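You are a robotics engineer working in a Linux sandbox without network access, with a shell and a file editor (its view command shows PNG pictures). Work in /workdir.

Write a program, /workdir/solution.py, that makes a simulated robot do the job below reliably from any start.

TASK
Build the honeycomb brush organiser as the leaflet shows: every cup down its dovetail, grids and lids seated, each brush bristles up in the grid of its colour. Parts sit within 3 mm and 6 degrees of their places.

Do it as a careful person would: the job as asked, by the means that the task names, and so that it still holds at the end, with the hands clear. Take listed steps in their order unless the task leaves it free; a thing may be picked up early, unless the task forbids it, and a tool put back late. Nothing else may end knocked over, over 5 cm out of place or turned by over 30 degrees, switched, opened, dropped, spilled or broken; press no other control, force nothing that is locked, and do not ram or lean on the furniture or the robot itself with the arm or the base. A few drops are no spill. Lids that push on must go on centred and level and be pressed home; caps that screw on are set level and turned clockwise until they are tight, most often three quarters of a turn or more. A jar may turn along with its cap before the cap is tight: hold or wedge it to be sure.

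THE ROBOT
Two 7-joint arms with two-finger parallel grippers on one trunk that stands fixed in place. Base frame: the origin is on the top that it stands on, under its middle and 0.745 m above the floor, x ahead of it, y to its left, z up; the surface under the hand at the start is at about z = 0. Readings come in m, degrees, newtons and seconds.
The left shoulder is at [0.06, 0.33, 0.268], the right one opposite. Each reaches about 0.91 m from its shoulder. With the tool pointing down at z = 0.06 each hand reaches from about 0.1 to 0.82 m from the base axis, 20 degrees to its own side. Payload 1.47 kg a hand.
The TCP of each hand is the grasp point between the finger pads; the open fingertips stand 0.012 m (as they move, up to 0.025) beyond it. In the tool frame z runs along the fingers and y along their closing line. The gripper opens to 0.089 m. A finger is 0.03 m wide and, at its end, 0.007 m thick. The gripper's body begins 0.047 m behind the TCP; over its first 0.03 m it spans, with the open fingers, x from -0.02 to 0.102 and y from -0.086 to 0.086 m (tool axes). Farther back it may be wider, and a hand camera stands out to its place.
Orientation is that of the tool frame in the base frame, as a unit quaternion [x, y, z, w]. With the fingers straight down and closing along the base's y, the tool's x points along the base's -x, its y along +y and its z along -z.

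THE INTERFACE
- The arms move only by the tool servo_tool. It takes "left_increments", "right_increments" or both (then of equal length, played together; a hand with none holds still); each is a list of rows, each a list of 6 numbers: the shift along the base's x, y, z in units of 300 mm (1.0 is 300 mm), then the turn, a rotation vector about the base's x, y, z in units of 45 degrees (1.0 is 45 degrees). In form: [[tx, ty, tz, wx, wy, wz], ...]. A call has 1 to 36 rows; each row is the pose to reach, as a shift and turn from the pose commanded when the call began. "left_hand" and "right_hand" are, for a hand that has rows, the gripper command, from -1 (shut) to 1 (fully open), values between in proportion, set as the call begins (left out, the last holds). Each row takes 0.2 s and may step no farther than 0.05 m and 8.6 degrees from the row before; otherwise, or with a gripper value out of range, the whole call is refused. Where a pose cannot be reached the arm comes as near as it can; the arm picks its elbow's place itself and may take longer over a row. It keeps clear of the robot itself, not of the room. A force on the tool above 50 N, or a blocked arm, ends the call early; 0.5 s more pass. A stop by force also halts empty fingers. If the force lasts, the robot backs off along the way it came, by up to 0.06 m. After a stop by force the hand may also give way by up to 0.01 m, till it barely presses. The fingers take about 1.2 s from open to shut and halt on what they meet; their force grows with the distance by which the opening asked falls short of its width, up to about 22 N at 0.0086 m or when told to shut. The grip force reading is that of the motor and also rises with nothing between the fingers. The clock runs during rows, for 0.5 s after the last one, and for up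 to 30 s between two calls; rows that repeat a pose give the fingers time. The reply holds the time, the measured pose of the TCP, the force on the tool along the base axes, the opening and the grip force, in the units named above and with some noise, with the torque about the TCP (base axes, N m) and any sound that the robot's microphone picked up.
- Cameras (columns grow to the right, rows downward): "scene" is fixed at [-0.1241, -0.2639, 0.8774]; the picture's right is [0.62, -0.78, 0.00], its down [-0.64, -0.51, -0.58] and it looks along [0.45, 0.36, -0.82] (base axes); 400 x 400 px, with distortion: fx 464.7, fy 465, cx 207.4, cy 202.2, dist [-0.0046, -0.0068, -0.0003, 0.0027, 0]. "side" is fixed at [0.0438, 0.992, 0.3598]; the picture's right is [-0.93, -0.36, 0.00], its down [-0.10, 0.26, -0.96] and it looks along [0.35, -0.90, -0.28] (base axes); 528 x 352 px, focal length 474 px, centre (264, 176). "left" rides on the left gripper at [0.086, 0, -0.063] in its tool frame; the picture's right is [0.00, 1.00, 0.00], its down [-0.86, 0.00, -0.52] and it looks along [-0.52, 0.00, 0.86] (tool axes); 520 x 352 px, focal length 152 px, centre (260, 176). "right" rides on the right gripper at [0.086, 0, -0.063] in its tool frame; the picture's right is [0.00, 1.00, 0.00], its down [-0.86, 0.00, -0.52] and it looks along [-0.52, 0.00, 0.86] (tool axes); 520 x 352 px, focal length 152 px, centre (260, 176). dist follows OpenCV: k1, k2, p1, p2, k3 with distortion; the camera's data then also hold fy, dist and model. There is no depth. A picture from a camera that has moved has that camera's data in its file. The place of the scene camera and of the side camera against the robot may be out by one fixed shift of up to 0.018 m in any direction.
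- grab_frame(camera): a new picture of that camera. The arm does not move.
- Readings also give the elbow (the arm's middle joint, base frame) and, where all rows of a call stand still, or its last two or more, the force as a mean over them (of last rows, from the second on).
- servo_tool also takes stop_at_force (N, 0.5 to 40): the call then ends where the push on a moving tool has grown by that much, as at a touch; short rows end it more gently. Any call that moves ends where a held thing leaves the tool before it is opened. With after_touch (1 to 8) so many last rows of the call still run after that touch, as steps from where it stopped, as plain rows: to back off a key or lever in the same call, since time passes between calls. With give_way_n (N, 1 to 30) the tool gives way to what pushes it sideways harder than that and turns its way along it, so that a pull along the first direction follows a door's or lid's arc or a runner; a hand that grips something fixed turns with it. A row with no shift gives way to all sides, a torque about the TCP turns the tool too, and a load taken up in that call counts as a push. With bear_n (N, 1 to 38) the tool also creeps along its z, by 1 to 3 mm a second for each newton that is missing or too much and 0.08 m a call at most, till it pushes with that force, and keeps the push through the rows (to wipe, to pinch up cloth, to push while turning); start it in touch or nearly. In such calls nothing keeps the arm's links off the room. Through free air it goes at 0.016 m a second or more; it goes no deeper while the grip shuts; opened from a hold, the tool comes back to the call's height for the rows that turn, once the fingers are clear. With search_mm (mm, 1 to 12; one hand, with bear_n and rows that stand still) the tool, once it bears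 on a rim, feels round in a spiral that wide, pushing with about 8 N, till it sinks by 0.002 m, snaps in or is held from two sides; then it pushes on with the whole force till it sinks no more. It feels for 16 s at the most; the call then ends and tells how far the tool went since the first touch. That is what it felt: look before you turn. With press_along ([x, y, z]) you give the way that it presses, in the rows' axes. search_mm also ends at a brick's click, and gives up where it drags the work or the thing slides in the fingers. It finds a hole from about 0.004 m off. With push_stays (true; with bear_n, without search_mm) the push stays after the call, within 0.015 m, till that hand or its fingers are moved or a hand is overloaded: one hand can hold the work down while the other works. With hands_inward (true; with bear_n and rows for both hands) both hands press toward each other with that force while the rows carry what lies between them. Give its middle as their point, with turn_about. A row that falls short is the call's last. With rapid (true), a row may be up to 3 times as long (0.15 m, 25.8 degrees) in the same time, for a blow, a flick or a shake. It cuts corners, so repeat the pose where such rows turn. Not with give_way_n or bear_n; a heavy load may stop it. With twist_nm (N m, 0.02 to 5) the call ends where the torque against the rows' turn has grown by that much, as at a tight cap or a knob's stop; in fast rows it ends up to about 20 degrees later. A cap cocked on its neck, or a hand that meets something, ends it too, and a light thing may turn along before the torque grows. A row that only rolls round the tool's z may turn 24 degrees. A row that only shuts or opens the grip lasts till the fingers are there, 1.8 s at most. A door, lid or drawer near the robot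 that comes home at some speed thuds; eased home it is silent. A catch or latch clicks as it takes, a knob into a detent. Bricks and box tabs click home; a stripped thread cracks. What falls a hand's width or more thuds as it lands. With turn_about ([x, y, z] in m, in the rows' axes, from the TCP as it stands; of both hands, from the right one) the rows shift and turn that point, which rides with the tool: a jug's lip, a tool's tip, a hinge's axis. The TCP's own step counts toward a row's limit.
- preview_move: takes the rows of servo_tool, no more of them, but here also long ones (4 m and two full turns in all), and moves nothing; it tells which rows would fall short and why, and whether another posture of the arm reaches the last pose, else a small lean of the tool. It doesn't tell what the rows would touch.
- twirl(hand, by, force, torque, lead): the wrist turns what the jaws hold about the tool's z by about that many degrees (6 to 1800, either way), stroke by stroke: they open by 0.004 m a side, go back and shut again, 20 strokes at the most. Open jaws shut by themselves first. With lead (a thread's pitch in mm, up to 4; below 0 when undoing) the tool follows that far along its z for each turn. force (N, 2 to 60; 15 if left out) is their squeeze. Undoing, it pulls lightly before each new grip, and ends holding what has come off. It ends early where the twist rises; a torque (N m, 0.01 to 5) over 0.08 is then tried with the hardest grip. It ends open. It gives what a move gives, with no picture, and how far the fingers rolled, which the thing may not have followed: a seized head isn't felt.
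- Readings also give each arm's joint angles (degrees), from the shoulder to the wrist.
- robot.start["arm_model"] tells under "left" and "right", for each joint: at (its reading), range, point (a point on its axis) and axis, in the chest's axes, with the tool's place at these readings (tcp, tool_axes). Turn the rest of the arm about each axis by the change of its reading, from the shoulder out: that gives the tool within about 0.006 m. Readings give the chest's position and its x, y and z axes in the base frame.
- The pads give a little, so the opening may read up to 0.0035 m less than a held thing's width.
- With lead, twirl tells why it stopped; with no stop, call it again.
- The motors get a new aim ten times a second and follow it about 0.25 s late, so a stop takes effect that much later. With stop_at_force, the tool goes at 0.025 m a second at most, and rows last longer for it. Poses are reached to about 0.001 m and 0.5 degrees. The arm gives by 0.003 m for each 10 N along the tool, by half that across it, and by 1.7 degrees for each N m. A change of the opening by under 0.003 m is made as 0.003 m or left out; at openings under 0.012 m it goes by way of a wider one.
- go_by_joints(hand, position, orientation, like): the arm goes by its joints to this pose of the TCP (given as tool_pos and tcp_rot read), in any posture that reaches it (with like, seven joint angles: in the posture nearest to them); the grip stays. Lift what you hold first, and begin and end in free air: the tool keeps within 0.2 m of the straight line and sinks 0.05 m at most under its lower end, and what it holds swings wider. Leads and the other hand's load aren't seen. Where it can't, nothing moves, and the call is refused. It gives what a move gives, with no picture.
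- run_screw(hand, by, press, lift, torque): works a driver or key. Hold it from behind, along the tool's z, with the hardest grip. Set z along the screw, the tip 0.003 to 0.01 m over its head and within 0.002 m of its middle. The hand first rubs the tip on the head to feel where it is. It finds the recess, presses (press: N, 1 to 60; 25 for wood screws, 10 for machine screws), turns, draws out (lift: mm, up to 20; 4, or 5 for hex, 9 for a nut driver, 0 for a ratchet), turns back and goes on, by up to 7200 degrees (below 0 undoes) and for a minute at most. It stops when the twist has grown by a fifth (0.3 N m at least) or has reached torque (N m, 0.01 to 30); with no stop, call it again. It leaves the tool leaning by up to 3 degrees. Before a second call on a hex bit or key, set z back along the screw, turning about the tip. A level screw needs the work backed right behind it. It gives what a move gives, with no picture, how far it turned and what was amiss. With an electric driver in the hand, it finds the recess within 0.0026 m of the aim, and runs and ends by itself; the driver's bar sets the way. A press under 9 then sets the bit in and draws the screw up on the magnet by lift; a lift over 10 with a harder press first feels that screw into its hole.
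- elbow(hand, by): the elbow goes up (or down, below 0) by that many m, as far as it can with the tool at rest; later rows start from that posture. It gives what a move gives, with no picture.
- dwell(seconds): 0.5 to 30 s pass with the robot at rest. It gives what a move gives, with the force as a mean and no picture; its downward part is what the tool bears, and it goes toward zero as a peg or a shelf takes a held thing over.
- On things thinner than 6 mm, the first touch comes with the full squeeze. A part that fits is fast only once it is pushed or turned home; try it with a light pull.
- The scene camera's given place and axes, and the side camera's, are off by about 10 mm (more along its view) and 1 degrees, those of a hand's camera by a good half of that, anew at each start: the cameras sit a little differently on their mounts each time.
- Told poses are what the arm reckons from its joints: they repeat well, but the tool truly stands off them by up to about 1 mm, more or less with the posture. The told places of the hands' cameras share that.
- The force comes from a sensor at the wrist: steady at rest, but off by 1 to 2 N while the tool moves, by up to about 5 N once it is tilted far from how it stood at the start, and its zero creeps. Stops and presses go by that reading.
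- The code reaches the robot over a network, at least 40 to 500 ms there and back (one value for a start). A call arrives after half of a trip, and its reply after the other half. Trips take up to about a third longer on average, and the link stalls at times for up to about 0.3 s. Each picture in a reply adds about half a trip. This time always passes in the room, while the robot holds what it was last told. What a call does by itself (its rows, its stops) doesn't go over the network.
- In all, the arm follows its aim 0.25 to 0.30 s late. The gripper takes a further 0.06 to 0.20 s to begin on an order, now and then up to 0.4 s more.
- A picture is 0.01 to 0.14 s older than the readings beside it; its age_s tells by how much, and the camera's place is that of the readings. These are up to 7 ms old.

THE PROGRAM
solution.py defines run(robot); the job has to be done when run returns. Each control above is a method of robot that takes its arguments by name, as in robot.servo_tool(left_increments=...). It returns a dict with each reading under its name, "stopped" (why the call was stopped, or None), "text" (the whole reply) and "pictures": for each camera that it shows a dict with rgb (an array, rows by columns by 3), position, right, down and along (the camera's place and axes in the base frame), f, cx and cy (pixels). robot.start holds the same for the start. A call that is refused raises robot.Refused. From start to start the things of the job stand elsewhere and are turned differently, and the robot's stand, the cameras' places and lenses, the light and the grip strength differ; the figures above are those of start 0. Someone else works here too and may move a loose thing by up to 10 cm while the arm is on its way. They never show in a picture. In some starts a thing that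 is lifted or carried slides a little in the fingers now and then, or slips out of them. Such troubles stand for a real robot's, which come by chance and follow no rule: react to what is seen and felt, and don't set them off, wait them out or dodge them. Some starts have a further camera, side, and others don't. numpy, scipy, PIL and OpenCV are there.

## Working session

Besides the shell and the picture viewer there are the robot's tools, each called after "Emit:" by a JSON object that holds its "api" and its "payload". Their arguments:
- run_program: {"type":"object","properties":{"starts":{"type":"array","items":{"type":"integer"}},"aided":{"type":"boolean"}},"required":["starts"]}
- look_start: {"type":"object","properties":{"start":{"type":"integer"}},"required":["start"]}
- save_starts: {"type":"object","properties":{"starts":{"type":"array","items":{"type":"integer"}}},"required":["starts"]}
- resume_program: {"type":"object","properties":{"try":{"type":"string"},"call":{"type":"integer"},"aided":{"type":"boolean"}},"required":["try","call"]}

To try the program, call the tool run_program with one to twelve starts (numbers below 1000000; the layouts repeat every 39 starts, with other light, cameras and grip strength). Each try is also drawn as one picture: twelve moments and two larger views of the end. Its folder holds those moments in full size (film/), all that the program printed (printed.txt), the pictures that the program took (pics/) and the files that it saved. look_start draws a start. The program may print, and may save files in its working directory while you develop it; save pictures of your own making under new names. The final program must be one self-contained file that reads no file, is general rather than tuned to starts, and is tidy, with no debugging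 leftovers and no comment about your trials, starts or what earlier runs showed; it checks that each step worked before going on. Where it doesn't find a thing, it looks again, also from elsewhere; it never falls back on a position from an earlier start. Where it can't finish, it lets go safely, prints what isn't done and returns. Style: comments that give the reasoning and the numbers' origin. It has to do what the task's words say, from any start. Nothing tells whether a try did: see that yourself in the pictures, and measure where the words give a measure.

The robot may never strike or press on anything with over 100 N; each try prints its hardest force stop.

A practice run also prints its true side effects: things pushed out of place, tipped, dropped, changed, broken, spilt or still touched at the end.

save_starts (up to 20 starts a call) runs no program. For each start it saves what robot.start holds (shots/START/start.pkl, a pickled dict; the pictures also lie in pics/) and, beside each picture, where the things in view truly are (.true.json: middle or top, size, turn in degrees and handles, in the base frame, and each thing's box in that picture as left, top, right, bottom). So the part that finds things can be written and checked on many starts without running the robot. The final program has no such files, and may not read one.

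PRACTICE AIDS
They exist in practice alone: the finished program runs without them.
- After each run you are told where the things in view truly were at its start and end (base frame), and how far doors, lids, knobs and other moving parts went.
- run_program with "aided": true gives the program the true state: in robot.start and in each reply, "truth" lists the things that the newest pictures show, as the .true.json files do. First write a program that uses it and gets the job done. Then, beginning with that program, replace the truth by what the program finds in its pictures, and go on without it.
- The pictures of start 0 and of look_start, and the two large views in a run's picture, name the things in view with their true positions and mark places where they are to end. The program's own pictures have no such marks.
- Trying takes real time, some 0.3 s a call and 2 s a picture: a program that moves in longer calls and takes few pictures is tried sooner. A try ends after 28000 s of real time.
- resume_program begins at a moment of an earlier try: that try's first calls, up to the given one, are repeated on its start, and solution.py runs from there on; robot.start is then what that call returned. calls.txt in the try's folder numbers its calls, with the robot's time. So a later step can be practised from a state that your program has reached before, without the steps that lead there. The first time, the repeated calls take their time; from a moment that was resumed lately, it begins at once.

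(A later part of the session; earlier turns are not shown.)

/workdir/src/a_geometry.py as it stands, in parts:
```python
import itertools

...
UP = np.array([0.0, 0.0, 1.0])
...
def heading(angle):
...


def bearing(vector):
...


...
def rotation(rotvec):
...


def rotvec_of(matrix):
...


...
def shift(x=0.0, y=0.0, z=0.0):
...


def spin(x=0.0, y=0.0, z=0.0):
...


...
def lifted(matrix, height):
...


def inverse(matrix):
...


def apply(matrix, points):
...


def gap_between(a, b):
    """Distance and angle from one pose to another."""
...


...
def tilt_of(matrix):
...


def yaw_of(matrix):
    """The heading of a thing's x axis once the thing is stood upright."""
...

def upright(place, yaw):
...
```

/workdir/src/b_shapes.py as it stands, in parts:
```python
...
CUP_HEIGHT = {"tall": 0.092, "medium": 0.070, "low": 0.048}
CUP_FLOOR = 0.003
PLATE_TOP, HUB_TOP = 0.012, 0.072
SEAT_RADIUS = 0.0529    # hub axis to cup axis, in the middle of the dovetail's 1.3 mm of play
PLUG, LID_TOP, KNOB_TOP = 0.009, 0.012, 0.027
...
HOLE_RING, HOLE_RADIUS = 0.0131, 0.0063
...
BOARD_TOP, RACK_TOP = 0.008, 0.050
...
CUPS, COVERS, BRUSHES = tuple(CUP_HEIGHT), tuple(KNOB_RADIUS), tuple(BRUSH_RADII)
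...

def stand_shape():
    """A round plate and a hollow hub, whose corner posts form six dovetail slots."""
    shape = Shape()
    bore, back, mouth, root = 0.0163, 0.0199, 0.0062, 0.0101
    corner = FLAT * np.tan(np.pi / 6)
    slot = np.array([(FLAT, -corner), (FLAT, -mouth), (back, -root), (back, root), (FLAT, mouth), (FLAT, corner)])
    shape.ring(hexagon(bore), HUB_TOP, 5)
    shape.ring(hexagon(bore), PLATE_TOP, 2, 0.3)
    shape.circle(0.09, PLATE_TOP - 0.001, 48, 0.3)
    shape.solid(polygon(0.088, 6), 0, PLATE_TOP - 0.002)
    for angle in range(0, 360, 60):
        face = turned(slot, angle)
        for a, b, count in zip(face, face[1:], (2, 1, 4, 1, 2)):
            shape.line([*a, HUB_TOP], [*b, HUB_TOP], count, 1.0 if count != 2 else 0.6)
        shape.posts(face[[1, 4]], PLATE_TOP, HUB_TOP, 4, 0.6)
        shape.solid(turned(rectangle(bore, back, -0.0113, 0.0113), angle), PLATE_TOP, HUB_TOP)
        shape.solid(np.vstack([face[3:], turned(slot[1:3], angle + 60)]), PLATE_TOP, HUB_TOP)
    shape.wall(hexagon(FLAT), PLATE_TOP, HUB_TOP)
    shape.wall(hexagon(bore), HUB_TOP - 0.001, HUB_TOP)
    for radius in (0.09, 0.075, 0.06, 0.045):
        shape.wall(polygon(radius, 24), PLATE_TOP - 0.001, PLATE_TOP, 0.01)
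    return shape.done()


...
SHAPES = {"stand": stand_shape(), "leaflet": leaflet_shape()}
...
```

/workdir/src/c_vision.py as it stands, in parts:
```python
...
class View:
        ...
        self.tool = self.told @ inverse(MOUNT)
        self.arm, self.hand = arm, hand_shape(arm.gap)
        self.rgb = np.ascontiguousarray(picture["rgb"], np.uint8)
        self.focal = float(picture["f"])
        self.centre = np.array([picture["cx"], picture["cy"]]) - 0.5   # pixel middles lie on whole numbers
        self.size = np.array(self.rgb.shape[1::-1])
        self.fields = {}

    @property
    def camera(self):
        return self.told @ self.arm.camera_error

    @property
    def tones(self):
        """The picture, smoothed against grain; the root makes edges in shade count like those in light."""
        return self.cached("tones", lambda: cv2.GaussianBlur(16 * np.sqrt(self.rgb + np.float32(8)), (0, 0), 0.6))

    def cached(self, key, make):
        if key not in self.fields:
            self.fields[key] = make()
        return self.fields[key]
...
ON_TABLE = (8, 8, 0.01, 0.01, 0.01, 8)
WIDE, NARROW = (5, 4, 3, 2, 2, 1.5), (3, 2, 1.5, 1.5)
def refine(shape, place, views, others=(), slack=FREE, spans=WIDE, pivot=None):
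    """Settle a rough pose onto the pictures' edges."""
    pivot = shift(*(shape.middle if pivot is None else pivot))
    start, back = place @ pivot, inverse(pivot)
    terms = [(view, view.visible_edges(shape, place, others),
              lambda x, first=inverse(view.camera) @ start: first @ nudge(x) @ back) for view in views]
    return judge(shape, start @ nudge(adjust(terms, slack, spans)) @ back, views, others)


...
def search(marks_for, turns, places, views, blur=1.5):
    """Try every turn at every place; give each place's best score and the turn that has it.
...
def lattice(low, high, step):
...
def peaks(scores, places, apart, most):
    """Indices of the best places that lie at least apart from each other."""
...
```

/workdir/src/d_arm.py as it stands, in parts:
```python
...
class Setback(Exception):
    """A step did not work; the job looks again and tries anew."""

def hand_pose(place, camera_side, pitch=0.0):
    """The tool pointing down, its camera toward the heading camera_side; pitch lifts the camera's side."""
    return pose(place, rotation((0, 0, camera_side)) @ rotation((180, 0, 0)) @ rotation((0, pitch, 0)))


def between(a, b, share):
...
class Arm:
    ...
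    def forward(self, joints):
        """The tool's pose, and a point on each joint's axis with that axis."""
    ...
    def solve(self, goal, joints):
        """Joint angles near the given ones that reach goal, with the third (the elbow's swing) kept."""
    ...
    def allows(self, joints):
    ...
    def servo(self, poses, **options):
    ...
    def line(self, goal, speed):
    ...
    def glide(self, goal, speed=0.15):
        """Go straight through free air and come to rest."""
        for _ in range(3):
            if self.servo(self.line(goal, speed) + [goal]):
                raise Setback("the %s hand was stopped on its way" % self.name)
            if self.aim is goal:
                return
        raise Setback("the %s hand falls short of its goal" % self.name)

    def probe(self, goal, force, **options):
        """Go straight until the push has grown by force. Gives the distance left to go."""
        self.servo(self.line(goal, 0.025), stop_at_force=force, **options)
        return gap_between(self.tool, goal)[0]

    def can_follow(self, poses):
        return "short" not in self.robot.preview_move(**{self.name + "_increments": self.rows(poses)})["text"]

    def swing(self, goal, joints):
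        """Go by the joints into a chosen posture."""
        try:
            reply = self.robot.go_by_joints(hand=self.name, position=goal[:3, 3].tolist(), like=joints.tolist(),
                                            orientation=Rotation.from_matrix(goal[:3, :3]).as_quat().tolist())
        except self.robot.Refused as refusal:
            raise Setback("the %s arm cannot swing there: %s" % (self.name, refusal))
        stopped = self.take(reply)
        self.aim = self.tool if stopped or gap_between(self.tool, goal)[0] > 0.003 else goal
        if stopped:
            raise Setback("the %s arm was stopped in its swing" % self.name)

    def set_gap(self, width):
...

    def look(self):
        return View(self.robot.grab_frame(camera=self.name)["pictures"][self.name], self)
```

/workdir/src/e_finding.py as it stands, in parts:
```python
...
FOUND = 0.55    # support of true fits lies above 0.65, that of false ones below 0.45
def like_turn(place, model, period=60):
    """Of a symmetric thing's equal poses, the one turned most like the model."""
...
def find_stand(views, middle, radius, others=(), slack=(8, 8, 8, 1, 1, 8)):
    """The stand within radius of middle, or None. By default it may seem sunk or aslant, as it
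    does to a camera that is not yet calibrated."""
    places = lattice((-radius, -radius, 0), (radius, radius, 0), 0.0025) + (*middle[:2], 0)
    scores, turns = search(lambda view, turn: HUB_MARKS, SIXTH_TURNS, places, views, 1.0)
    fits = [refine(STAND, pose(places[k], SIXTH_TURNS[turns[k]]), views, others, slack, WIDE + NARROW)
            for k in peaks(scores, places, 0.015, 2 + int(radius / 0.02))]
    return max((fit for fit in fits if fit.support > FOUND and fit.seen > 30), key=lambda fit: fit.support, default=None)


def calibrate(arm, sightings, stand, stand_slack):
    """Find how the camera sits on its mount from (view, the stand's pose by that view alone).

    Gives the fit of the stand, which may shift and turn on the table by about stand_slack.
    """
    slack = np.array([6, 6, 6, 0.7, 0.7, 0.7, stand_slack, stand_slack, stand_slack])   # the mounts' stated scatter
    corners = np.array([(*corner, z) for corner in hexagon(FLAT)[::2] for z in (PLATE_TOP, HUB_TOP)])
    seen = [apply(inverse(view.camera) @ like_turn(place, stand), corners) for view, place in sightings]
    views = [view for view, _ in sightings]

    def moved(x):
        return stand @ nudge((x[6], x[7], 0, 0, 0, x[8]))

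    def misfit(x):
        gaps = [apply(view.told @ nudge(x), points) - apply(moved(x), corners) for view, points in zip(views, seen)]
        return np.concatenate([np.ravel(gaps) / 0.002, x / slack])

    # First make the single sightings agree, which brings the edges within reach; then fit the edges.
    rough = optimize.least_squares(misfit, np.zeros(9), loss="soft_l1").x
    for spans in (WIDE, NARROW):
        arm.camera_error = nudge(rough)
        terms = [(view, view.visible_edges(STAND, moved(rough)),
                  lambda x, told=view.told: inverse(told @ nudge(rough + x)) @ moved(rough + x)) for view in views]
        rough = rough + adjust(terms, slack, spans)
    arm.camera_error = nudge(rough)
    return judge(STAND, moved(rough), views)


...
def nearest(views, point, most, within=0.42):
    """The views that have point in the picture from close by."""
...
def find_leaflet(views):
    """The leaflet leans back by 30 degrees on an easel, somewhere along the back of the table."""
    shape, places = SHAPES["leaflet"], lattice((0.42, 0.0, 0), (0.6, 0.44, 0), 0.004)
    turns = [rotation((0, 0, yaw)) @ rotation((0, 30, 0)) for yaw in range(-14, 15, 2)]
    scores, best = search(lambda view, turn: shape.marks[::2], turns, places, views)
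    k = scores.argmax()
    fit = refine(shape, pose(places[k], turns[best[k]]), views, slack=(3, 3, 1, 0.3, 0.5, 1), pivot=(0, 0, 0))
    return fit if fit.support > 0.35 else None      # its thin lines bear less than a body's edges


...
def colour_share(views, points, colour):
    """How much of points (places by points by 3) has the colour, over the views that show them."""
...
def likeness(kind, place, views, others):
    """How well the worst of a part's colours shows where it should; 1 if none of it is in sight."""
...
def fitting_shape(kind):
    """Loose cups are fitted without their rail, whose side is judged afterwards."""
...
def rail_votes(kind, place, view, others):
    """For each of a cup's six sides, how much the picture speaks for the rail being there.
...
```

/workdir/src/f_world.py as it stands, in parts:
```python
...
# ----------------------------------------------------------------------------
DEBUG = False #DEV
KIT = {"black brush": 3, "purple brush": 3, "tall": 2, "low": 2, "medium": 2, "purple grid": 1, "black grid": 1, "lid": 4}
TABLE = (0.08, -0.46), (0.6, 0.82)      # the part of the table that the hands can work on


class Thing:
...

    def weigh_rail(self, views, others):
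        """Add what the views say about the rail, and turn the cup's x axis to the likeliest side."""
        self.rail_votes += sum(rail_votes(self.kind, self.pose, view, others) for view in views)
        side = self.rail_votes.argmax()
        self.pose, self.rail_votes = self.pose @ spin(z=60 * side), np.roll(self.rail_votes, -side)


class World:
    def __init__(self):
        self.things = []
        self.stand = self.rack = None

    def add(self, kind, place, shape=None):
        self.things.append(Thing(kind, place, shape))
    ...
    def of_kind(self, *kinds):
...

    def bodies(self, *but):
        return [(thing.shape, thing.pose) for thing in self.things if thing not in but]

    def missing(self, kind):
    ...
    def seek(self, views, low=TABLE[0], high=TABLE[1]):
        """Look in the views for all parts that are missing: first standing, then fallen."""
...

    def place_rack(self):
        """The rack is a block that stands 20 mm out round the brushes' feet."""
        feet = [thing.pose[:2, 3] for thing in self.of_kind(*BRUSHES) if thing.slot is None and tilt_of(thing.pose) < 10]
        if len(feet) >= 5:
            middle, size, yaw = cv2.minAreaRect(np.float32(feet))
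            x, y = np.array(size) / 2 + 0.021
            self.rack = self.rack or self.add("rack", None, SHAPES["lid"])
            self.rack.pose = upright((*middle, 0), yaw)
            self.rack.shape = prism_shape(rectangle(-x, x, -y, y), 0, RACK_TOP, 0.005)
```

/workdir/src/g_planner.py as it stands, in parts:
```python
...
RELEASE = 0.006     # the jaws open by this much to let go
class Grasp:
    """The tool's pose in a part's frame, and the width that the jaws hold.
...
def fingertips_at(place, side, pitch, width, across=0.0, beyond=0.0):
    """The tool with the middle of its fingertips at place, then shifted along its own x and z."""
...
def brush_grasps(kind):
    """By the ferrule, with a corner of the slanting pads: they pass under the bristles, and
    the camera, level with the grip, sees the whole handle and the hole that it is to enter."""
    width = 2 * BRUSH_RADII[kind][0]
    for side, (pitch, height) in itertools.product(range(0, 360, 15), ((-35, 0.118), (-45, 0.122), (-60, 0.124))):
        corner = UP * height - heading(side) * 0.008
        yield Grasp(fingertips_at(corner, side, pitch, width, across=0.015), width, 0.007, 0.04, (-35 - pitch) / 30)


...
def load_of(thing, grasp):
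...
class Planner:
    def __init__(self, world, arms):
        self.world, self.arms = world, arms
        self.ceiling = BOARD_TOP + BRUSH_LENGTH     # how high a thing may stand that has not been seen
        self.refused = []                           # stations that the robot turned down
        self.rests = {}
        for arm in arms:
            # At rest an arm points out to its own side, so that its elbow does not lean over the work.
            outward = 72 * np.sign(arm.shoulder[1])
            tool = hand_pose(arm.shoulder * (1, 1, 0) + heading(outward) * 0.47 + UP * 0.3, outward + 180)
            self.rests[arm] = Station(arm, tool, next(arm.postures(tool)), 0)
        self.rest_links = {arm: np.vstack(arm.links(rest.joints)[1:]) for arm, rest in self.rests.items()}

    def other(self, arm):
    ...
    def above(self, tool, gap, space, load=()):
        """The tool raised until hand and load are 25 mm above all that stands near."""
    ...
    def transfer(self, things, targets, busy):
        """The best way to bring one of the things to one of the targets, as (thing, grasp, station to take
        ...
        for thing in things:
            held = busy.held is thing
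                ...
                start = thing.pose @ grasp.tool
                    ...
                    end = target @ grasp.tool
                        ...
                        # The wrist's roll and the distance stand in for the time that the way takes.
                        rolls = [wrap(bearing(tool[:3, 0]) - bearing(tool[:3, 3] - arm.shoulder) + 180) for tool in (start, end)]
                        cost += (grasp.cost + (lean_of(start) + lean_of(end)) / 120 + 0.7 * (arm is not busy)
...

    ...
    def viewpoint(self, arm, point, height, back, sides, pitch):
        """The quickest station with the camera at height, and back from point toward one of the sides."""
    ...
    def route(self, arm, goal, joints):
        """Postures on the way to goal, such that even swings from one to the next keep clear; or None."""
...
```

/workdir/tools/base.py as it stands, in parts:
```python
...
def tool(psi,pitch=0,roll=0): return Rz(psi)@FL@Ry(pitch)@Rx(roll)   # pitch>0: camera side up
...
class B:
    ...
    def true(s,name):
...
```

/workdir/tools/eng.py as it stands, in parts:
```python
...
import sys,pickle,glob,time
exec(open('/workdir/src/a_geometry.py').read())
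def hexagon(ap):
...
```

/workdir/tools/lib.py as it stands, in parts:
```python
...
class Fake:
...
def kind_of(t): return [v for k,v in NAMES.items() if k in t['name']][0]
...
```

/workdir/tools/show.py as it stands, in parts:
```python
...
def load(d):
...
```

```bash
cd /workdir && python - <<'E'
p='src/g_planner.py'; s=open(p).read()
s=s.replace('''    for side, (pitch, height) in itertools.product(range(0, 360, 15), ((-35, 0.118), (-45, 0.122), (-60, 0.124))):
        corner = UP * height - heading(side) * 0.008
        yield Grasp(fingertips_at(corner, side, pitch, width, across=0.015), width, 0.007, 0.04, (-35 - pitch) / 30)
''','''    # Pitch, the corner's height, how far it reaches past the axis (less for a brush that lies), and cost.
    ways = (-35, 0.118, 0.008, 0), (-45, 0.122, 0.008, 0.3), (-60, 0.125, 0.004, 1.5)
    for side, (pitch, height, past, cost) in itertools.product(range(0, 360, 15), ways):
        yield Grasp(fingertips_at(UP * height - heading(side) * past, side, pitch, width, across=0.015), width, 0.007, 0.04, cost)
''')
s=s.replace("bearing(tool[:3, 3] - arm.shoulder) + 180)","bearing(tool[:3, 3] - arm.shoulder))")
s=s.replace("UP * 0.3, outward + 180)","UP * 0.3, outward)")
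open(p,'w').write(s)

p='src/c_vision.py'; s=open(p).read()
s=s.replace('''    """Settle a rough pose onto the pictures' edges."""
    pivot = shift(*(shape.middle if pivot is None else pivot))
''','''    """Settle a rough pose onto the pictures' edges. The slack counts from pivot, a pose in the shape's frame."""
    pivot = shift(*shape.middle) if pivot is None else pivot
''')
open(p,'w').write(s)
p='src/e_finding.py'; s=open(p).read()
s=s.replace("pivot=(0, 0, 0))","pivot=np.eye(4))")
s=s.replace('''def calibrate(arm''','''def find_moved(shape, place, views, others):
    """The stand with what is built on it, within 0.12 m and 60 degrees of place; or None."""
    places = lattice((-0.12, -0.12, 0), (0.12, 0.12, 0), 0.003) + place[:3, 3]
    turns = [rotation((0, 0, yaw)) @ place[:3, :3] for yaw in range(-60, 61, 5)]
    marks = shape.edges(UP)
    marks = marks[(marks[:, 2] > 0.05) & (np.abs(marks[:, 5]) < 0.1) & ~shape.hides(UP, marks[:, :3])]     # the rims
    scores, best = search(lambda view, turn: marks[::len(marks) // 200 + 1], turns, places, views, 1.0)
    fits = [refine(shape, pose(places[k], turns[best[k]]), views, others, ON_TABLE) for k in peaks(scores, places, 0.015, 6)]
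    return max((fit for fit in fits if fit.support > FOUND - 0.1), key=lambda fit: fit.support, default=None)


def calibrate(arm''')
open(p,'w').write(s)
p='src/b_shapes.py'; s=open(p).read()
s=s.replace('''def stand_shape():''','''class Compound:
    """Shapes, each with its pose, that are fitted as one."""

    def __init__(self, parts):
        self.parts, self.middle, self.reach = parts, np.zeros(3), 0.2

    def edges(self, eye):
        found = [(shape.edges(apply(inverse(place), eye)), place) for shape, place in self.parts]
        return np.vstack([np.hstack([apply(place, marks[:, :3]), marks[:, 3:6] @ place[:3, :3].T, marks[:, 6:]])
                          for marks, place in found])

    def hides(self, eye, points):
        return np.any([shape.hides(apply(inverse(place), eye), apply(inverse(place), points))
                       for shape, place in self.parts], axis=0)


def stand_shape():''')
open(p,'w').write(s)

p='src/d_arm.py'; s=open(p).read()
s=s.replace('''        self.servo(self.line(goal, 0.025), stop_at_force=force, **options)
        return''','''        start = self.aim
        if self.servo(self.line(goal, 0.025), stop_at_force=force, **options) and not options:
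            # After a touch the next rows count from the line, as far along as the tool got.
            way = goal[:3, 3] - start[:3, 3]
            self.aim = between(start, goal, (self.tool[:3, 3] - start[:3, 3]) @ way / (way @ way))
        return''')
s=s.replace('''    def look(self):
        return''','''    def look(self):
        # The tool rests up to 1 mm off its aim. Counting the next rows from where it is cancels that.
        self.aim = self.tool
        return''')
open(p,'w').write(s)

p='src/f_world.py'; s=open(p).read()
s=s.replace('''    def weigh_rail(''','''    @property
    def skin(self):
        return apply(self.pose, self.shape.skin)

    def weigh_rail(''')
s=s.replace('''        self.stand = self.rack = None
''','''        self.stand = self.rack = None
        self.bare = np.zeros((0, 3))    # points of the table that neither a board nor the cloth covers
''')
s=s.replace('''    def bodies(self''','''    def loose(self, *kinds):
        return [thing for thing in self.of_kind(*(kinds or KIT)) if not thing.slot]

    def built(self):
        return [thing for thing in self.things if thing.slot]

    def bodies(self''')
s=s.replace('''    def place_rack(self):''','''    def review(self, views):
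        """Settle the loose parts that the views show, and forget those that they should show but do not."""
        for thing in self.loose():
            near = nearest(views, thing.middle, 4, 0.33)
            fit = refine(fitting_shape(thing.kind), thing.pose, near, self.bodies(thing), spans=NARROW)
            if fit.seen > 40 and fit.support < 0.35:
                self.things.remove(thing)

    def track_stand(self, views, search_round=False):
        """Follow the stand and all that is built on it. Tells whether the views bear it out."""
        built, before = self.built(), self.stand.pose
        shape, others = Compound([(thing.shape, inverse(before) @ thing.pose) for thing in built]), self.bodies(*built)
        if search_round:
            fit = find_moved(shape, before, views, others)
        else:
            fit = refine(shape, before, views, others, (2, 2, 0.01, 0.01, 0.01, 2), WIDE)
        log("stand", fit and "%.2f %d" % (fit.support, fit.seen), fit and diff(before, fit.pose)) #DEV
        if not fit or fit.support < 0.35:
            return False
        place = like_turn(fit.pose, before) if len(built) == 1 else fit.pose
        for thing in built:
            thing.pose = place @ inverse(before) @ thing.pose
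        return True

    def note_bare_table(self, views):
        places = lattice((*TABLE[0], 0), (*TABLE[1], 0), 0.01)
        self.bare = places[colour_share(views, places[:, None], "white") > 0.7]

    def free_spots(self, *but):
        """Spots of bare table, 40 mm all round, those with the most room for the hand first."""
        counts = spatial.cKDTree(self.bare).query_ball_point(self.bare, 0.04, return_length=True)
        spots = self.bare[(counts >= 0.9 * np.pi * 4 ** 2) & (np.abs(self.bare[:, 0] - 0.33) < 0.13)]
        cloud = np.vstack([thing.skin for thing in self.things if thing not in but])
        room = spatial.cKDTree(cloud[:, :2]).query(spots[:, :2])[0]
        scores = (room > 0.055) * (np.minimum(room, 0.11) + 0.1 - 0.1 * np.linalg.norm(spots - self.stand.pose[:3, 3], axis=1))
        return spots[peaks(scores, spots, 0.06, 4)]

    def place_rack(self):''')
s=s.replace('''DEBUG = False #DEV
''','''DEBUG = False #DEV
def log(*a): print("%.0f" % getattr(globals().get("DEV"), "t", 0), *a) #DEV
def diff(a, b): return "d(%.1f %.1f %.1f|%.1f %.1f %.1f)" % (*((b[:3, 3] - a[:3, 3]) * 1000), *rotvec_of(b[:3, :3] @ a[:3, :3].T)) #DEV
def show(a): return "(%.3f %.3f %.3f y%.0f t%.0f)" % (*a[:3, 3], yaw_of(a), tilt_of(a)) #DEV
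''')
open(p,'w').write(s)
E
cat > src/h_job.py <<'E'


# ----------------------------------------------------------------------------
# The organiser, as the leaflet shows it.
# ----------------------------------------------------------------------------
class Slot:
    """A place in the organiser, given from the part that carries it. period: the turn after which a part is alike."""

    def __init__(self, kind, base, offset, period):
        self.kind, self.base, self.offset, self.period = kind, base, offset, period
        self.thing = None

    @property
    def pose(self):
        return self.base.thing.pose @ self.offset

    @property
    def depth(self):
        """How far a part goes down from where it would land if it missed."""
        if self.kind in BRUSHES:
            return LID_TOP - self.offset[2, 3]
        return HUB_TOP - PLATE_TOP if self.kind in CUPS else PLUG

    def targets(self):
        """The part's equal poses, each with its cost. The last cup's neighbours leave the fingers no
        room to take it all the way: it is let go with its rail wholly in the dovetail."""
        if self.kind in CUPS:
            return [(self.pose, 0), (lifted(self.pose, 0.014), 2.5)]
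        return [(self.pose @ spin(z=turn), 0) for turn in range(0, 360, self.period)]

    def seat(self, thing):
        self.thing, thing.slot = thing, self

    def vacate(self):
        self.thing.slot, self.thing = None, None


def leaflet_slots(stand, shoulder):
    """The leaflet's steps in order. Angles are about the hub: 0 is to the right, 90 the back."""
    root = Slot("stand", None, None, 60)
    root.seat(stand)
    cups = {}
    for kind, angles in (("tall", (60, 120)), ("medium", (0, 180)), ("low", (240, 300))):
        # Of two cups the one nearer to the arm's foot goes first, while there are more ways to hold it.
        for angle in sorted(angles, key=lambda angle: np.linalg.norm(apply(stand.pose, heading(angle) * SEAT_RADIUS) - shoulder)):
            cups[angle] = Slot(kind, root, spin(z=angle) @ shift(SEAT_RADIUS, 0, PLATE_TOP) @ spin(z=180), 360)
    # Covers go on from the lowest up, brushes from the inside out, so that none is in the next one's way.
    covers = {angle: Slot(kind, cups[angle], shift(z=CUP_HEIGHT[cups[angle].kind] - PLUG) @ spin(z=180 - angle),
                          60 if kind == "lid" else 120)
              for kind, angle in (("lid", 240), ("lid", 300), ("lid", 0), ("lid", 180), ("black grid", 120), ("purple grid", 60))}
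    floor = CUP_FLOOR + PLUG - CUP_HEIGHT["tall"]
    brushes = [Slot(covers[angle].kind.replace("grid", "brush"), covers[angle], pose(heading(hole) * HOLE_RING + UP * floor), 15)
               for angle, hole in ((120, 30), (60, 150), (120, 150), (60, 30), (120, 270), (60, 270))]
    return [*cups.values(), *covers.values(), *brushes]


def resting_places(thing, spots):
    """Poses, with their costs, in which a part can be put down to be taken anew: upright if the hand
    can manage it, else as near to that as will do."""
    if thing.kind in CUPS:      # on its side, it lies on a flat other than the rail's
        ways = [(0, 0, 0)] + [(90, roll, 4) for roll in (60, 120, 180, 240, 300) if tilt_of(thing.pose) > 110]
    elif thing.kind in COVERS:  # from 50 degrees it still drops back onto its plug
        ways = [(0, 0, 0)] + [(tilt, roll, tilt / 15) for tilt in (25, 50) for roll in range(0, 360, 30) if tilt_of(thing.pose) > 60]
    else:
        ways = [(90, roll, 0) for roll in range(0, 360, 15)]
    places = []
    for (rank, spot), (tilt, roll, cost), yaw in itertools.product(enumerate(spots), ways, range(0, 360, 45)):
        place = pose(spot, rotation((0, 0, yaw)) @ rotation((0, tilt, 0)) @ rotation((0, 0, roll))) @ shift(*-thing.shape.middle)
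        places.append((lifted(place, -apply(place, thing.shape.skin)[:, 2].min()), cost + 0.3 * rank))
    return places


# ----------------------------------------------------------------------------
# The job.
# ----------------------------------------------------------------------------
TRIES = 9           # for one slot; putting a part down to take it anew counts as one
TOUCH = 5           # N: well above the 1 to 2 N by which the reading is off in motion


class Job:
    def __init__(self, robot):
        self.arms = [Arm(robot, "left"), Arm(robot, "right")]
        self.world = World()
        self.planner = Planner(self.world, self.arms)
        self.busy = self.arms[1]    # the one arm that is not at rest
        self.slots = []
        self.scans = 0
        self.lost_at = None         # where a part was last known that has gone from there

    # Getting about.
    def use(self, arm):
        if arm is not self.busy:
            self.travel(self.planner.rests[self.busy])
            self.busy = arm

    def travel(self, station, goal=None):
        """Swing the arm into the station's posture, at its pose or at a goal above that."""
        arm, goal = station.arm, station.tool if goal is None else goal
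        self.use(arm)
        joints = arm.solve(goal, station.joints)
        stops = arm.allows(joints) and self.planner.route(arm, goal, joints)
        log("travel", arm.name, show(goal), np.round(joints).astype(int).tolist() if stops else None, stops and len(stops)) #DEV
        try:
            if not stops:
                raise Setback("the %s arm has no clear way to its goal" % arm.name)
            for stop in stops[:-1]:
                arm.swing(arm.forward(stop)[0], stop)
            arm.swing(goal, joints)
        except Unreachable:
            self.planner.refused.append(station)
            raise

    def rise(self, arm, stand_off=0.0):
        """Draw the hand back along its fingers, then lift it above the things."""
        backed = arm.aim @ shift(z=-stand_off)
        goal = self.planner.above(backed, arm.gap, self.planner.space(arm.held), load_of(arm.held, arm.grasp))
        if stand_off:
            arm.glide(backed, 0.06)
        if gap_between(goal, backed)[0] > 0.002:
            arm.glide(goal, 0.1)

    def peek(self, arm, point, height, back, sides, pitch):
        """A picture from a viewpoint, as a list: empty if the arm cannot get there."""
        station = self.planner.viewpoint(arm, point, height, back, sides, pitch)
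        try:
            if station:
                self.travel(station)
                return [arm.look()]
        except Unreachable as setback:
            log("no view", setback) #DEV
            pass
        return []

    def look_round(self, arm, point, count=3):
        """Pictures of a point from several sides."""
        outward = bearing(point - arm.shoulder) + 25 * self.scans
        sides = np.linspace(-120, 120, count) * (1 if (arm.joints[6] > 0) == (arm.name == "right") else -1)
        return [view for side in sides
                for view in self.peek(arm, point, 0.25, 0.08, outward + side + np.array([0, 25, -25]), 5)]

    def nearer_arm(self, point):
        return self.busy if self.busy.held else self.arms[int(point[1] < -0.05)]

    # Finding things.
    def scan(self, arm):
        """Pictures from 0.3 m up, in a zigzag over the arm's half of the table. Each new scan takes other places."""
        ys = np.arange(0.1, 0.7, 0.08) if arm.name == "left" else np.arange(-0.36, 0.1, 0.08)
        views = []
        for k, y in enumerate(ys + 0.02 * (self.scans // 2)):
            point = np.array([0.25 if (k + self.scans) % 2 else 0.41, y, 0])
            views += self.peek(arm, point, 0.3, 0, bearing(arm.shoulder - point) + np.array([35, -35, 80, -80]), 15)
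        return views

    def calibrate(self, arm, middle, views):
        """Take the hub from four sides and slants, and fit the camera's place on the hand to that."""
        outward = bearing(middle - arm.shoulder)
        for side, pitch, back, height in ((120, 10, 0.02, 0.29), (40, -25, 0.07, 0.23), (-40, 0, 0.05, 0.275), (-120, -25, 0.09, 0.23)):
            side *= 1 if arm.name == "left" else -1
            for turn in (0, 30, -30):
                taken = self.peek(arm, middle, height, back, [outward + side + turn], pitch)
                views += taken
                if taken:
                    break
        fits = [(view, find_stand([view], middle, 0.025)) for view in views
                if view.arm is arm and np.linalg.norm((view.camera[:3, 3] - middle)[:2]) < 0.2]
        sightings = [(view, fit.pose) for view, fit in fits if fit]
        if len(sightings) < 2:
            raise Setback("the %s camera does not see the stand well enough" % arm.name)
        if self.world.stand:
            fit = calibrate(arm, sightings, self.world.stand.pose, 0.7)
        else:
            start = upright(np.median([place[:3, 3] for _, place in sightings], axis=0) * (1, 1, 0), yaw_of(sightings[-1][1]))
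            fit = calibrate(arm, sightings, start, 10)
        log("calibrated", arm.name, len(sightings), "%.2f" % fit.support, show(fit.pose), diff(np.eye(4), arm.camera_error)) #DEV
        if fit.support < 0.45:
            arm.camera_error = np.eye(4)
            raise Setback("the %s camera's views of the stand do not agree" % arm.name)
        return fit.pose

    def survey(self):
        """Find the stand, calibrate both cameras on it, and find the leaflet and the parts."""
        left, right = self.arms
        self.world.things.clear()
        self.world.stand = None
        views = self.scan(left)
        fits = [find_stand([view], view.camera[:3, 3], 0.16) for view in views if view.camera[1, 3] < 0.45]
        fit = max(filter(None, fits), key=lambda fit: fit.support * np.sqrt(fit.seen), default=None)
        if not fit:
            raise Setback("the stand is not in sight")
        place = self.calibrate(left, fit.pose[:3, 3] * (1, 1, 0), views)
        # The stand is alike from six sides. Its back, for the tall cups, is the side away from the robot.
        self.world.stand = self.world.add("stand", like_turn(place, spin(z=-90)))
        views += self.scan(right)
        self.calibrate(right, place[:3, 3], views)
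        leaflet = find_leaflet(views)
        if not leaflet:
            raise Setback("the leaflet is not in sight")
        self.world.add("leaflet", leaflet.pose)
        self.world.note_bare_table(views)
        self.world.seek(views)
        self.slots = leaflet_slots(self.world.stand, left.shoulder)
        self.report() #DEV
        if any(map(self.world.missing, KIT)):
            self.search_table()
        self.planner.ceiling = BOARD_TOP + CUP_HEIGHT["tall"] + 0.005

    def report(self): #DEV
        log("world", "; ".join(t.kind + show(t.pose) + (str(t.rail_votes.round().astype(int).tolist()) if t.kind in CUPS else "") for t in self.world.things), "missing", [k for k in KIT if self.world.missing(k)]) #DEV

    def search_table(self):
        self.scans += 1
        views = [view for arm in (self.busy, self.planner.other(self.busy)) for view in self.scan(arm)]
        self.world.review(views)
        self.world.seek(views)
        self.report() #DEV

    def search_near(self, point):
        """Look for missing parts round a point: someone may have moved one by 0.1 m, or it fell there."""
        views = self.look_round(self.nearer_arm(point), point, 4)
        self.world.review(views)
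        self.world.seek(views, np.maximum(point[:2] - 0.15, TABLE[0]), np.minimum(point[:2] + 0.15, TABLE[1]))
        self.report() #DEV

    def lose(self, thing, why):
        self.world.things.remove(thing)
        self.lost_at = thing.middle
        raise Setback("the %s %s" % (thing.kind, why))

    def sight(self, arm, thing):
        """Settle a loose part's pose in a new picture."""
        view, others, before = arm.look(), self.world.bodies(thing), thing.pose
        slack = (2, 2, 1, 1.5, 1.5, 0.01) if thing.kind in BRUSHES else (3, 3, 2, 3, 3, 4)
        fit = refine(fitting_shape(thing.kind), thing.pose, [view], others, slack)
        log("sight", thing.kind, "%.2f %d" % (fit.support, fit.seen), "like %.2f" % likeness(thing.kind, fit.pose, [view], others), diff(before, fit.pose)) #DEV
        if fit.support < 0.35:
            self.lose(thing, "is not where it was")
        thing.pose = fit.pose
        if thing.kind in CUPS:
            thing.weigh_rail([view], others)
            log("rail", thing.rail_votes.round().astype(int).tolist()) #DEV
        if gap_between(before, thing.pose)[1] > 20:
            raise Setback("the %s is turned otherwise than it seemed" % thing.kind)

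    def follow_stand(self, arm, view):
        if not self.world.track_stand([view]):
            self.rise(arm)
            self.world.track_stand(self.look_round(arm, self.world.stand.pose[:3, 3]), search_round=True)
            raise Setback("the stand is not where it was")

    def sight_held(self, arm, view):
        """Measure how the part sits in the fingers. It can shift along the pads and pivot between them."""
        thing, grasp = arm.held, arm.grasp
        if arm.gap < grasp.width - 0.005:
            raise Setback("the fingers have closed further")
        pads, roll = grasp.tool @ shift(z=0.015), 5 if thing.kind in COVERS else 0.7
        slack = (1.5, 0.7, 1.5, 0.7, 3, roll)
        thing.pose = before = view.tool @ inverse(grasp.tool)
        fit = refine(thing.shape, before, [view], (), slack, WIDE, pads)
        log("held", thing.kind, "%.2f %d" % (fit.support, fit.seen), diff(inverse(view.tool) @ before @ pads, inverse(view.tool) @ fit.pose @ pads)) #DEV
        if fit.support < 0.45:
            slides = [lifted(before @ pads @ spin(y=pivot) @ inverse(pads), -drop)
                      for drop in np.arange(0, 0.021, 0.004) for pivot in range(-20, 21, 5)]
            fit = max((refine(thing.shape, slid, [view], (), slack, WIDE, pads) for slid in slides), key=lambda fit: fit.support)
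            log("  slid", "%.2f %d" % (fit.support, fit.seen), diff(inverse(view.tool) @ before @ pads, inverse(view.tool) @ fit.pose @ pads)) #DEV
        thing.pose, grasp.tool = fit.pose, inverse(fit.pose) @ view.tool

    # Taking and leaving parts.
    def pick(self, thing, grasp, station):
        arm = station.arm

        def backed():
            return thing.pose @ grasp.tool @ shift(z=-grasp.stand_off)

        self.travel(station, self.planner.above(lifted(backed(), 0.04), grasp.opening, self.planner.space()))
        arm.set_gap(grasp.opening)
        self.sight(arm, thing)
        if not arm.can_follow([backed(), thing.pose @ grasp.tool]):
            self.planner.refused.append(station)
            raise Unreachable("the %s hand cannot get down to the %s" % (arm.name, thing.kind))
        arm.glide(backed(), 0.1)
        self.sight(arm, thing)
        if gap_between(arm.tool, backed())[0] > 0.0015:
            arm.glide(backed())
        left = arm.probe(thing.pose @ grasp.tool, TOUCH)
        log("down", diff(thing.pose @ grasp.tool, arm.tool), arm.force) #DEV
        if left > 0.003:
            self.rise(arm, grasp.stand_off)
            self.lose(thing, "or something beside it stopped the fingers")
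        arm.set_gap(0)
        log("grip %.4f" % arm.gap, arm.force) #DEV
        if not -0.0045 < arm.gap - grasp.width < 0.003:     # the pads give by up to 3.5 mm
            arm.set_gap(grasp.opening)
            self.rise(arm, grasp.stand_off)
            self.lose(thing, "is not between the fingers")
        # The jaws centre the part, whatever the pictures said.
        held = inverse(arm.tool) @ thing.pose
        held[1, 3] = inverse(grasp.tool)[1, 3]
        held[:3, :3] = grasp.tool[:3, :3].T
        arm.held, arm.grasp = thing, copy.copy(grasp)
        arm.grasp.tool = inverse(held)
        self.rise(arm)

    def let_go(self, arm):
        thing, grasp = arm.held, arm.grasp
        thing.pose = arm.tool @ inverse(grasp.tool)
        arm.held = None
        arm.set_gap(grasp.width + RELEASE)
        self.rise(arm, grasp.stand_off)
        return thing

    def put_down(self, arm):
        """Put the held part on a free spot of the table."""
        thing = arm.held
        places = resting_places(thing, self.world.free_spots(thing))
        way = self.planner.transfer([thing], places, arm)
        if not way:
            raise Setback("there is no spot to put the %s down" % thing.kind)
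        _, grasp, _, k, station = way
        log("put down", thing.kind, show(places[k][0])) #DEV
        self.travel(station, self.planner.above(station.tool, arm.gap, self.planner.space(thing), load_of(thing, grasp)))
        self.sight_held(arm, arm.look())
        rest = places[k][0] @ grasp.tool
        arm.glide(lifted(rest, 0.025), 0.1)
        arm.probe(lifted(rest, -0.001), 3)
        self.let_go(arm)
        self.sight(arm, thing)

    def aim_at(self, arm, slot):
        """Measure the held part and its place in one picture, so that the camera's errors cancel."""
        view = arm.look()
        self.sight_held(arm, view)
        self.follow_stand(arm, view)
        base = slot.base.thing
        if base is not self.world.stand:
            fit = refine(base.shape, base.pose, [view], self.world.bodies(base), (0.7, 0.7, 0.01, 0.01, 0.01, 1), NARROW)
            log("base %.2f %d" % (fit.support, fit.seen), diff(base.pose, fit.pose)) #DEV
            if fit.support > 0.4:
                base.pose = fit.pose

    def insert(self, slot, k, station, misses):
        arm = station.arm
        thing, space = arm.held, self.planner.space(arm.held)

        def seat():
            return slot.targets()[k][0] @ arm.grasp.tool

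        self.travel(station, self.planner.above(station.tool, arm.gap, space, load_of(thing, arm.grasp)))
        self.aim_at(arm, slot)
        distance, angle = gap_between(seat(), station.tool)
        if distance > 0.008 or angle > 8:
            raise Setback("the %s or its place has shifted" % thing.kind)
        # Wait just above what borders on the way down; a cover, higher, so as not to hide its cup.
        top = space.top(slot.pose[:3, 3], 0.009 if slot.kind in BRUSHES else 0.036)
        wait = max(top + 0.007, slot.pose[2, 3] + 0.042 * (slot.kind in COVERS)) - slot.targets()[k][0][2, 3]
        if not arm.can_follow([lifted(seat(), wait), seat()]):
            self.planner.refused.append(station)
            raise Unreachable("the %s hand cannot get down to the stand" % arm.name)
        for _ in range(3):
            arm.glide(lifted(seat(), wait), 0.08)
            self.aim_at(arm, slot)
            distance, angle = gap_between(arm.tool, lifted(seat(), wait))
            if distance < 0.002 and angle < 1.5:
                break
        arm.servo([lifted(seat(), wait)])
        arm.probe(lifted(seat(), -0.001), TOUCH)
        log("probe", diff(seat(), arm.tool), arm.force) #DEV

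        def height():
            return (arm.tool @ inverse(arm.grasp.tool))[2, 3] - slot.targets()[k][0][2, 3]

        if 0.002 < height() < slot.depth - 0.004:    # it has entered and rubs
            arm.probe(lifted(arm.tool, -height() - 0.001), 3 * TOUCH, give_way_n=2)
            log("push", diff(seat(), arm.tool), arm.force) #DEV
        elif height() > 0.002 and misses:
            arm.servo([arm.aim] * 3, bear_n=8, search_mm=4, press_along=[0, 0, -1])
            log("search", diff(seat(), arm.tool), arm.force) #DEV
            if 0.002 < height() < slot.depth - 0.004:
                arm.probe(lifted(arm.tool, -height() - 0.001), 3 * TOUCH, give_way_n=2)
        if height() > 0.003:
            raise Setback("the %s does not go down into its place" % thing.kind)
        self.let_go(arm)
        thing.pose = pose((*thing.pose[:2, 3], slot.pose[2, 3]), slot.pose[:3, :3])
        view = arm.look()
        self.follow_stand(arm, view)
        if not self.is_seated(thing, slot, [view]):
            raise Setback("the %s is not seated" % thing.kind)
        slot.seat(thing)

    def is_seated(self, thing, slot, views):
        """Measure a part against its place, with a margin on the task's 3 mm and 6 degrees."""
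        others = self.world.bodies(thing)
        fit = refine(thing.shape, thing.pose, views, others, (2, 2, 3, 3, 3, 0.01 if thing.kind in BRUSHES else 3))
        middle = shift(*thing.shape.middle * UP)
        distance, angle = gap_between(fit.pose @ middle, slot.pose @ middle)
        log("seated?", thing.kind, "%.2f %d" % (fit.support, fit.seen), diff(slot.pose @ middle, fit.pose @ middle)) #DEV
        if fit.support < 0.3 or distance > 0.003 or angle > 5:
            thing.pose = fit.pose
            return False
        if thing.kind not in BRUSHES:
            level = pose((*fit.pose[:2, 3], slot.pose[2, 3]), slot.pose[:3, :3])
            thing.pose = refine(thing.shape, level, views, others, (1.5, 1.5, 0.01, 0.01, 0.01, 2), NARROW).pose
        return True

    # The order of work.
    def in_the_way(self, slot):
        """Loose parts that lie in a slot or over it."""
        reach = 0.012 if slot.kind in BRUSHES else 0.036
        return [thing for thing in self.world.loose() if thing is not self.busy.held
                and np.hypot(*(thing.skin - slot.pose[:3, 3]).T[:2]).min() < reach]

    def fetch(self, slot):
        """Take a part for the slot; failing that, one that has to be put elsewhere first."""
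        if self.lost_at is not None:
            point, self.lost_at = self.lost_at, None
            self.search_near(point)
        if not self.world.loose(slot.kind):
            self.search_table()
        parts, blockers = self.world.loose(slot.kind), self.in_the_way(slot)
        if not parts:
            raise Setback("no %s is in sight" % slot.kind)
        way = self.planner.transfer([part for part in parts if set(blockers) <= {part}], slot.targets(), self.busy)
        neighbours = [thing for thing in self.world.loose(*CUPS, *COVERS) if thing not in parts
                      and min(np.linalg.norm(thing.middle - part.middle) for part in parts) < 0.1]
        for thing in blockers + parts + neighbours:
            way = way or self.planner.transfer([thing], resting_places(thing, self.world.free_spots(thing)), self.busy)
        if not way:
            self.search_near(parts[0].middle)
            raise Setback("no grasp fits a %s" % slot.kind)
        thing, grasp, station, _, end = way
        log("PICK", thing.kind, show(thing.pose), station.arm.name, "grasp", show(grasp.tool @ spin(x=180)), "cost %.1f %.1f %.1f" % (grasp.cost, station.cost, end.cost), "to", show(end.tool @ inverse(grasp.tool))) #DEV
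        self.pick(thing, grasp, station)

    def deliver(self, slot, misses):
        arm = self.busy
        way = (arm.held.kind == slot.kind and misses < 3 and not self.in_the_way(slot)
               and self.planner.transfer([arm.held], slot.targets(), arm))
        if way:
            self.insert(slot, way[3], way[4], misses)
        else:
            self.put_down(arm)

    def recover(self):
        """After a setback: learn whether the hand still holds its part, and lift it clear."""
        arm = self.busy
        if arm.held:
            arm.set_gap(0)
            if arm.gap < 0.004:
                self.world.things.remove(arm.held)
                self.lost_at, arm.held = arm.tool[:3, 3], None
                print("The part has slipped out of the fingers.")
        self.rise(arm)

    def attempt(self, step):
        try:
            step()
            return True
        except Setback as setback:
            print("Setback: %s." % setback)
        try:
            self.recover()
        except Setback as setback:
            print("Setback: %s." % setback)
        return False

    def fill(self, slot):
        misses = 0
        for _ in range(TRIES):
            if slot.thing or not slot.base.thing:
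                return
            if not self.busy.held:
                misses = 0
                self.attempt(lambda: self.fetch(slot))
            if self.busy.held:
                misses += not self.attempt(lambda: self.deliver(slot, misses))

    def work(self):
        for self.scans in range(3):
            if self.attempt(self.survey):
                break
        for slot in self.slots:
            self.fill(slot)


def run(robot):
    job = Job(robot)
    job.work()
    job.attempt(lambda: job.travel(job.planner.rests[job.busy]))
    print("Not done:", [slot.kind for slot in job.slots if not slot.thing])
E
python - <<'E'
p='/workdir/src/d_arm.py'; s=open(p).read()
s=s.replace('''def hand_pose(''','''class Unreachable(Setback):
    """The arm cannot get there in the posture chosen."""


def hand_pose(''')
s=s.replace('''raise Setback("the %s arm cannot swing''','''raise Unreachable("the %s arm cannot swing''')
s=s.replace('''raise Setback("the %s hand falls short''','''raise Unreachable("the %s hand falls short''')
s=s.replace('''return "short" not in''','''return "would fall short" not in''')
open(p,'w').write(s)
p='/workdir/src/h_job.py'; s=open(p).read()
s=s.replace('''raise Setback("the %s arm has no clear''','''raise Unreachable("the %s arm has no clear''')
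open(p,'w').write(s)
p='/workdir/src/a_geometry.py'; s=open(p).read()
s=s.replace("import itertools","import copy\nimport itertools",1)
open(p,'w').write(s)
E
./py - <<'E'
from show import load
C=load('runs/011_start2')
seen=set()
for n,k,r in C:
    if n=='preview_move':
        t=r['text'][:260]
        if t[:30] not in seen and len(seen)<4: seen.add(t[:30]); print(repr(t))
E
```

```text
'left hand would fall short: row 13, 14, 15, 16, 17 (row 13: joint 2, 4 at its end (1 is at the shoulder); short by 0.01 m and 0.0 degrees; no clear posture reaches the last pose from here; it does with the tool turned by [-5.0, 14.0, 0.0] degrees about the bas'
```

```bash
cd /workdir && cat > tools/dry.py <<'E'
from lib import *
import time
def world_from_truth(s):
    T={}
    for f in glob.glob(f'shots/{s}/pics/*.true.json'):
        for t in json.load(open(f))['things']: T[(t['name'],tuple(t['centre']))]=t
    W=World()
    for t in T.values():
        k=kind_of(t); c=np.array(t['centre'])
        if k=='stand': W.stand=W.add(k,like_turn(upright(c*[1,1,0],t['yaw']),spin(z=-90))); continue
        P=upright(c,t['yaw']+(180 if k in CUPS else 0))@shift(-.003 if k in CUPS else 0,0,-SHAPES[k].middle[2])
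        if t['tilt']>40: P[2,3]=0
        W.add(k,P)
    W.place_rack()
    xs=[apply(t.pose,t.shape.skin)[:,0].max() for t in W.things]
    W.add('leaflet',pose((max(.5,max(xs)+.005),.22,0),rotation((0,30,0))))
    return W
def dry(s,W=None,verbose=True):
    st=pickle.load(open(f'shots/{s}/start.pkl','rb')); J=Job(Fake(st)); 
    J.world=W=W or world_from_truth(s); P=J.planner; P.world=W; P.ceiling=.105
    for a in J.arms: a.joints=P.rests[a].joints; a.tool=P.rests[a].tool
    busy=J.arms[0]; slots=leaflet_slots(W.stand,busy.shoulder); t0=time.process_time(); out=[]; travel=0
    def go(a,goal,near):
        nonlocal travel
        q=a.solve(goal,near); r=a.allows(q) and P.route(a,goal,q)
        if not r: out.append('NOROUTE')
        else:
            travel+=sum(np.abs(x-y).max() for x,y in zip([a.joints]+r,r))
            if len(r)>1: out.append('[%d]'%len(r))
        a.joints,a.tool=q,goal
    for sl in slots:
        parts=W.loose(sl.kind)
        if not parts:
            sl.seat(W.add(sl.kind,sl.pose)); out.append('-'); continue
        way=P.transfer(parts,sl.targets(),busy)
        if not way:
            out.append('NOPLAN '+sl.kind); th=parts[0]; th.pose=sl.pose; sl.seat(th); continue
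        th,g,a,k,b=way; arm=a.arm
        if arm is not busy: go(busy,P.rests[busy].tool,P.rests[busy].joints); busy=arm
        arm.gap=g.opening
        go(arm,P.above(lifted(a.tool@shift(z=-g.stand_off),.04),g.opening,P.space()),a.joints)
        arm.held,arm.grasp=th,g; arm.gap=g.width
        arm.tool=P.above(a.tool,g.width,P.space(th),load_of(th,g)); arm.joints=arm.solve(arm.tool,a.joints)
        go(arm,P.above(b.tool,g.width,P.space(th),load_of(th,g)),b.joints)
        arm.held=None; th.pose=sl.pose; sl.seat(th)
        arm.tool=P.above(b.tool@shift(z=-g.stand_off),g.width,P.space()); arm.joints=arm.solve(arm.tool,b.joints)
        out.append('%s%s:%.1f/%.1f/%.1f%s%s'%(sl.kind[:2],arm.name[0].upper(),g.cost,a.cost,b.cost,'F'*int(abs(a.joints[4])>100),'f'*int(abs(b.joints[4])>100))+('^' if k and sl.kind in CUPS else ''))
    print(s,'cpu %.0f travel %.0fs'%(time.process_time()-t0,travel/45),' '.join(out),flush=True)
if __name__=='__main__':
    for s in map(int,sys.argv[1:]): dry(s)
E
./py tools/dry.py 0 4 9 12
```

```text
0 cpu 12 travel 65s taL:0.3/0.3/0.2 [2] [2] taL:0.0/1.7/0.8F [2] meL:0.2/0.0/2.7f [2] meL:0.2/0.4/0.8 [2] [4] loL:0.2/1.8/2.8Ff - [4] [2] liR:0.0/0.0/0.4 liR:0.5/0.1/0.5 - - blR:0.0/0.0/0.1 puR:0.0/0.4/0.0 [2] blR:0.0/0.1/0.0 [2] puR:0.0/0.0/0.5 NOROUTE [2] blL:0.0/0.0/0.1 puL:0.0/0.0/0.1 blL:0.0/0.0/1.2 puL:0.0/0.0/1.3
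4 cpu 16 travel 72s taL:0.5/0.0/1.0 [2] taL:0.9/0.2/2.6f^ [2] [2] meL:0.0/0.0/2.5f [2] meL:0.2/1.9/1.1F [2] loL:0.0/0.0/3.0f - [2] [2] liL:0.0/0.0/2.3f [2] liL:0.5/0.0/1.0 - - blL:0.5/0.0/0.4 [2] [2] puR:0.0/0.4/0.0 blR:0.0/0.1/0.0 [2] puR:0.0/0.0/0.8 [2] [2] blL:0.0/0.0/0.8 puL:0.0/0.0/0.1 blL:0.0/0.0/1.3 puL:0.0/0.0/1.4
9 cpu 12 travel 85s taL:0.2/0.0/0.5 [2] [2] taL:0.3/1.5/1.4F [2] meL:0.0/0.0/2.5f [4] meL:0.2/1.9/2.5Ff [2] [2] loL:0.3/0.3/2.5f - [2] [2] liL:0.0/0.0/2.4f [2] [2] liL:0.0/0.0/2.1f - - [4] [2] blR:0.0/0.2/0.1 puR:0.0/0.0/0.1 [2] blR:0.0/0.1/0.0 puR:0.0/0.0/0.5 [2] blR:0.0/0.0/0.8 puR:0.0/0.4/0.0 [2] [2] [2] blL:0.0/0.0/2.7f NOPLAN purple brush
12 cpu 12 travel 71s taL:0.0/0.0/0.4 [2] [2] taL:0.0/1.8/1.1F [2] meL:0.2/0.0/2.5f [4] meL:0.2/1.8/2.5Ff [2] [2] loL:0.3/1.2/2.5f - [2] [2] liL:0.0/0.0/2.0f [2] liL:0.5/0.0/1.2 - - blL:0.0/0.4/0.3 puL:0.0/0.3/0.3 blL:0.0/0.0/0.0 puL:0.0/0.0/0.8 [2] [2] blL:0.0/0.0/0.0 puL:0.0/0.2/0.0 [5] blL:0.0/0.0/2.5f [2] [2] puL:0.0/0.0/2.4f
```

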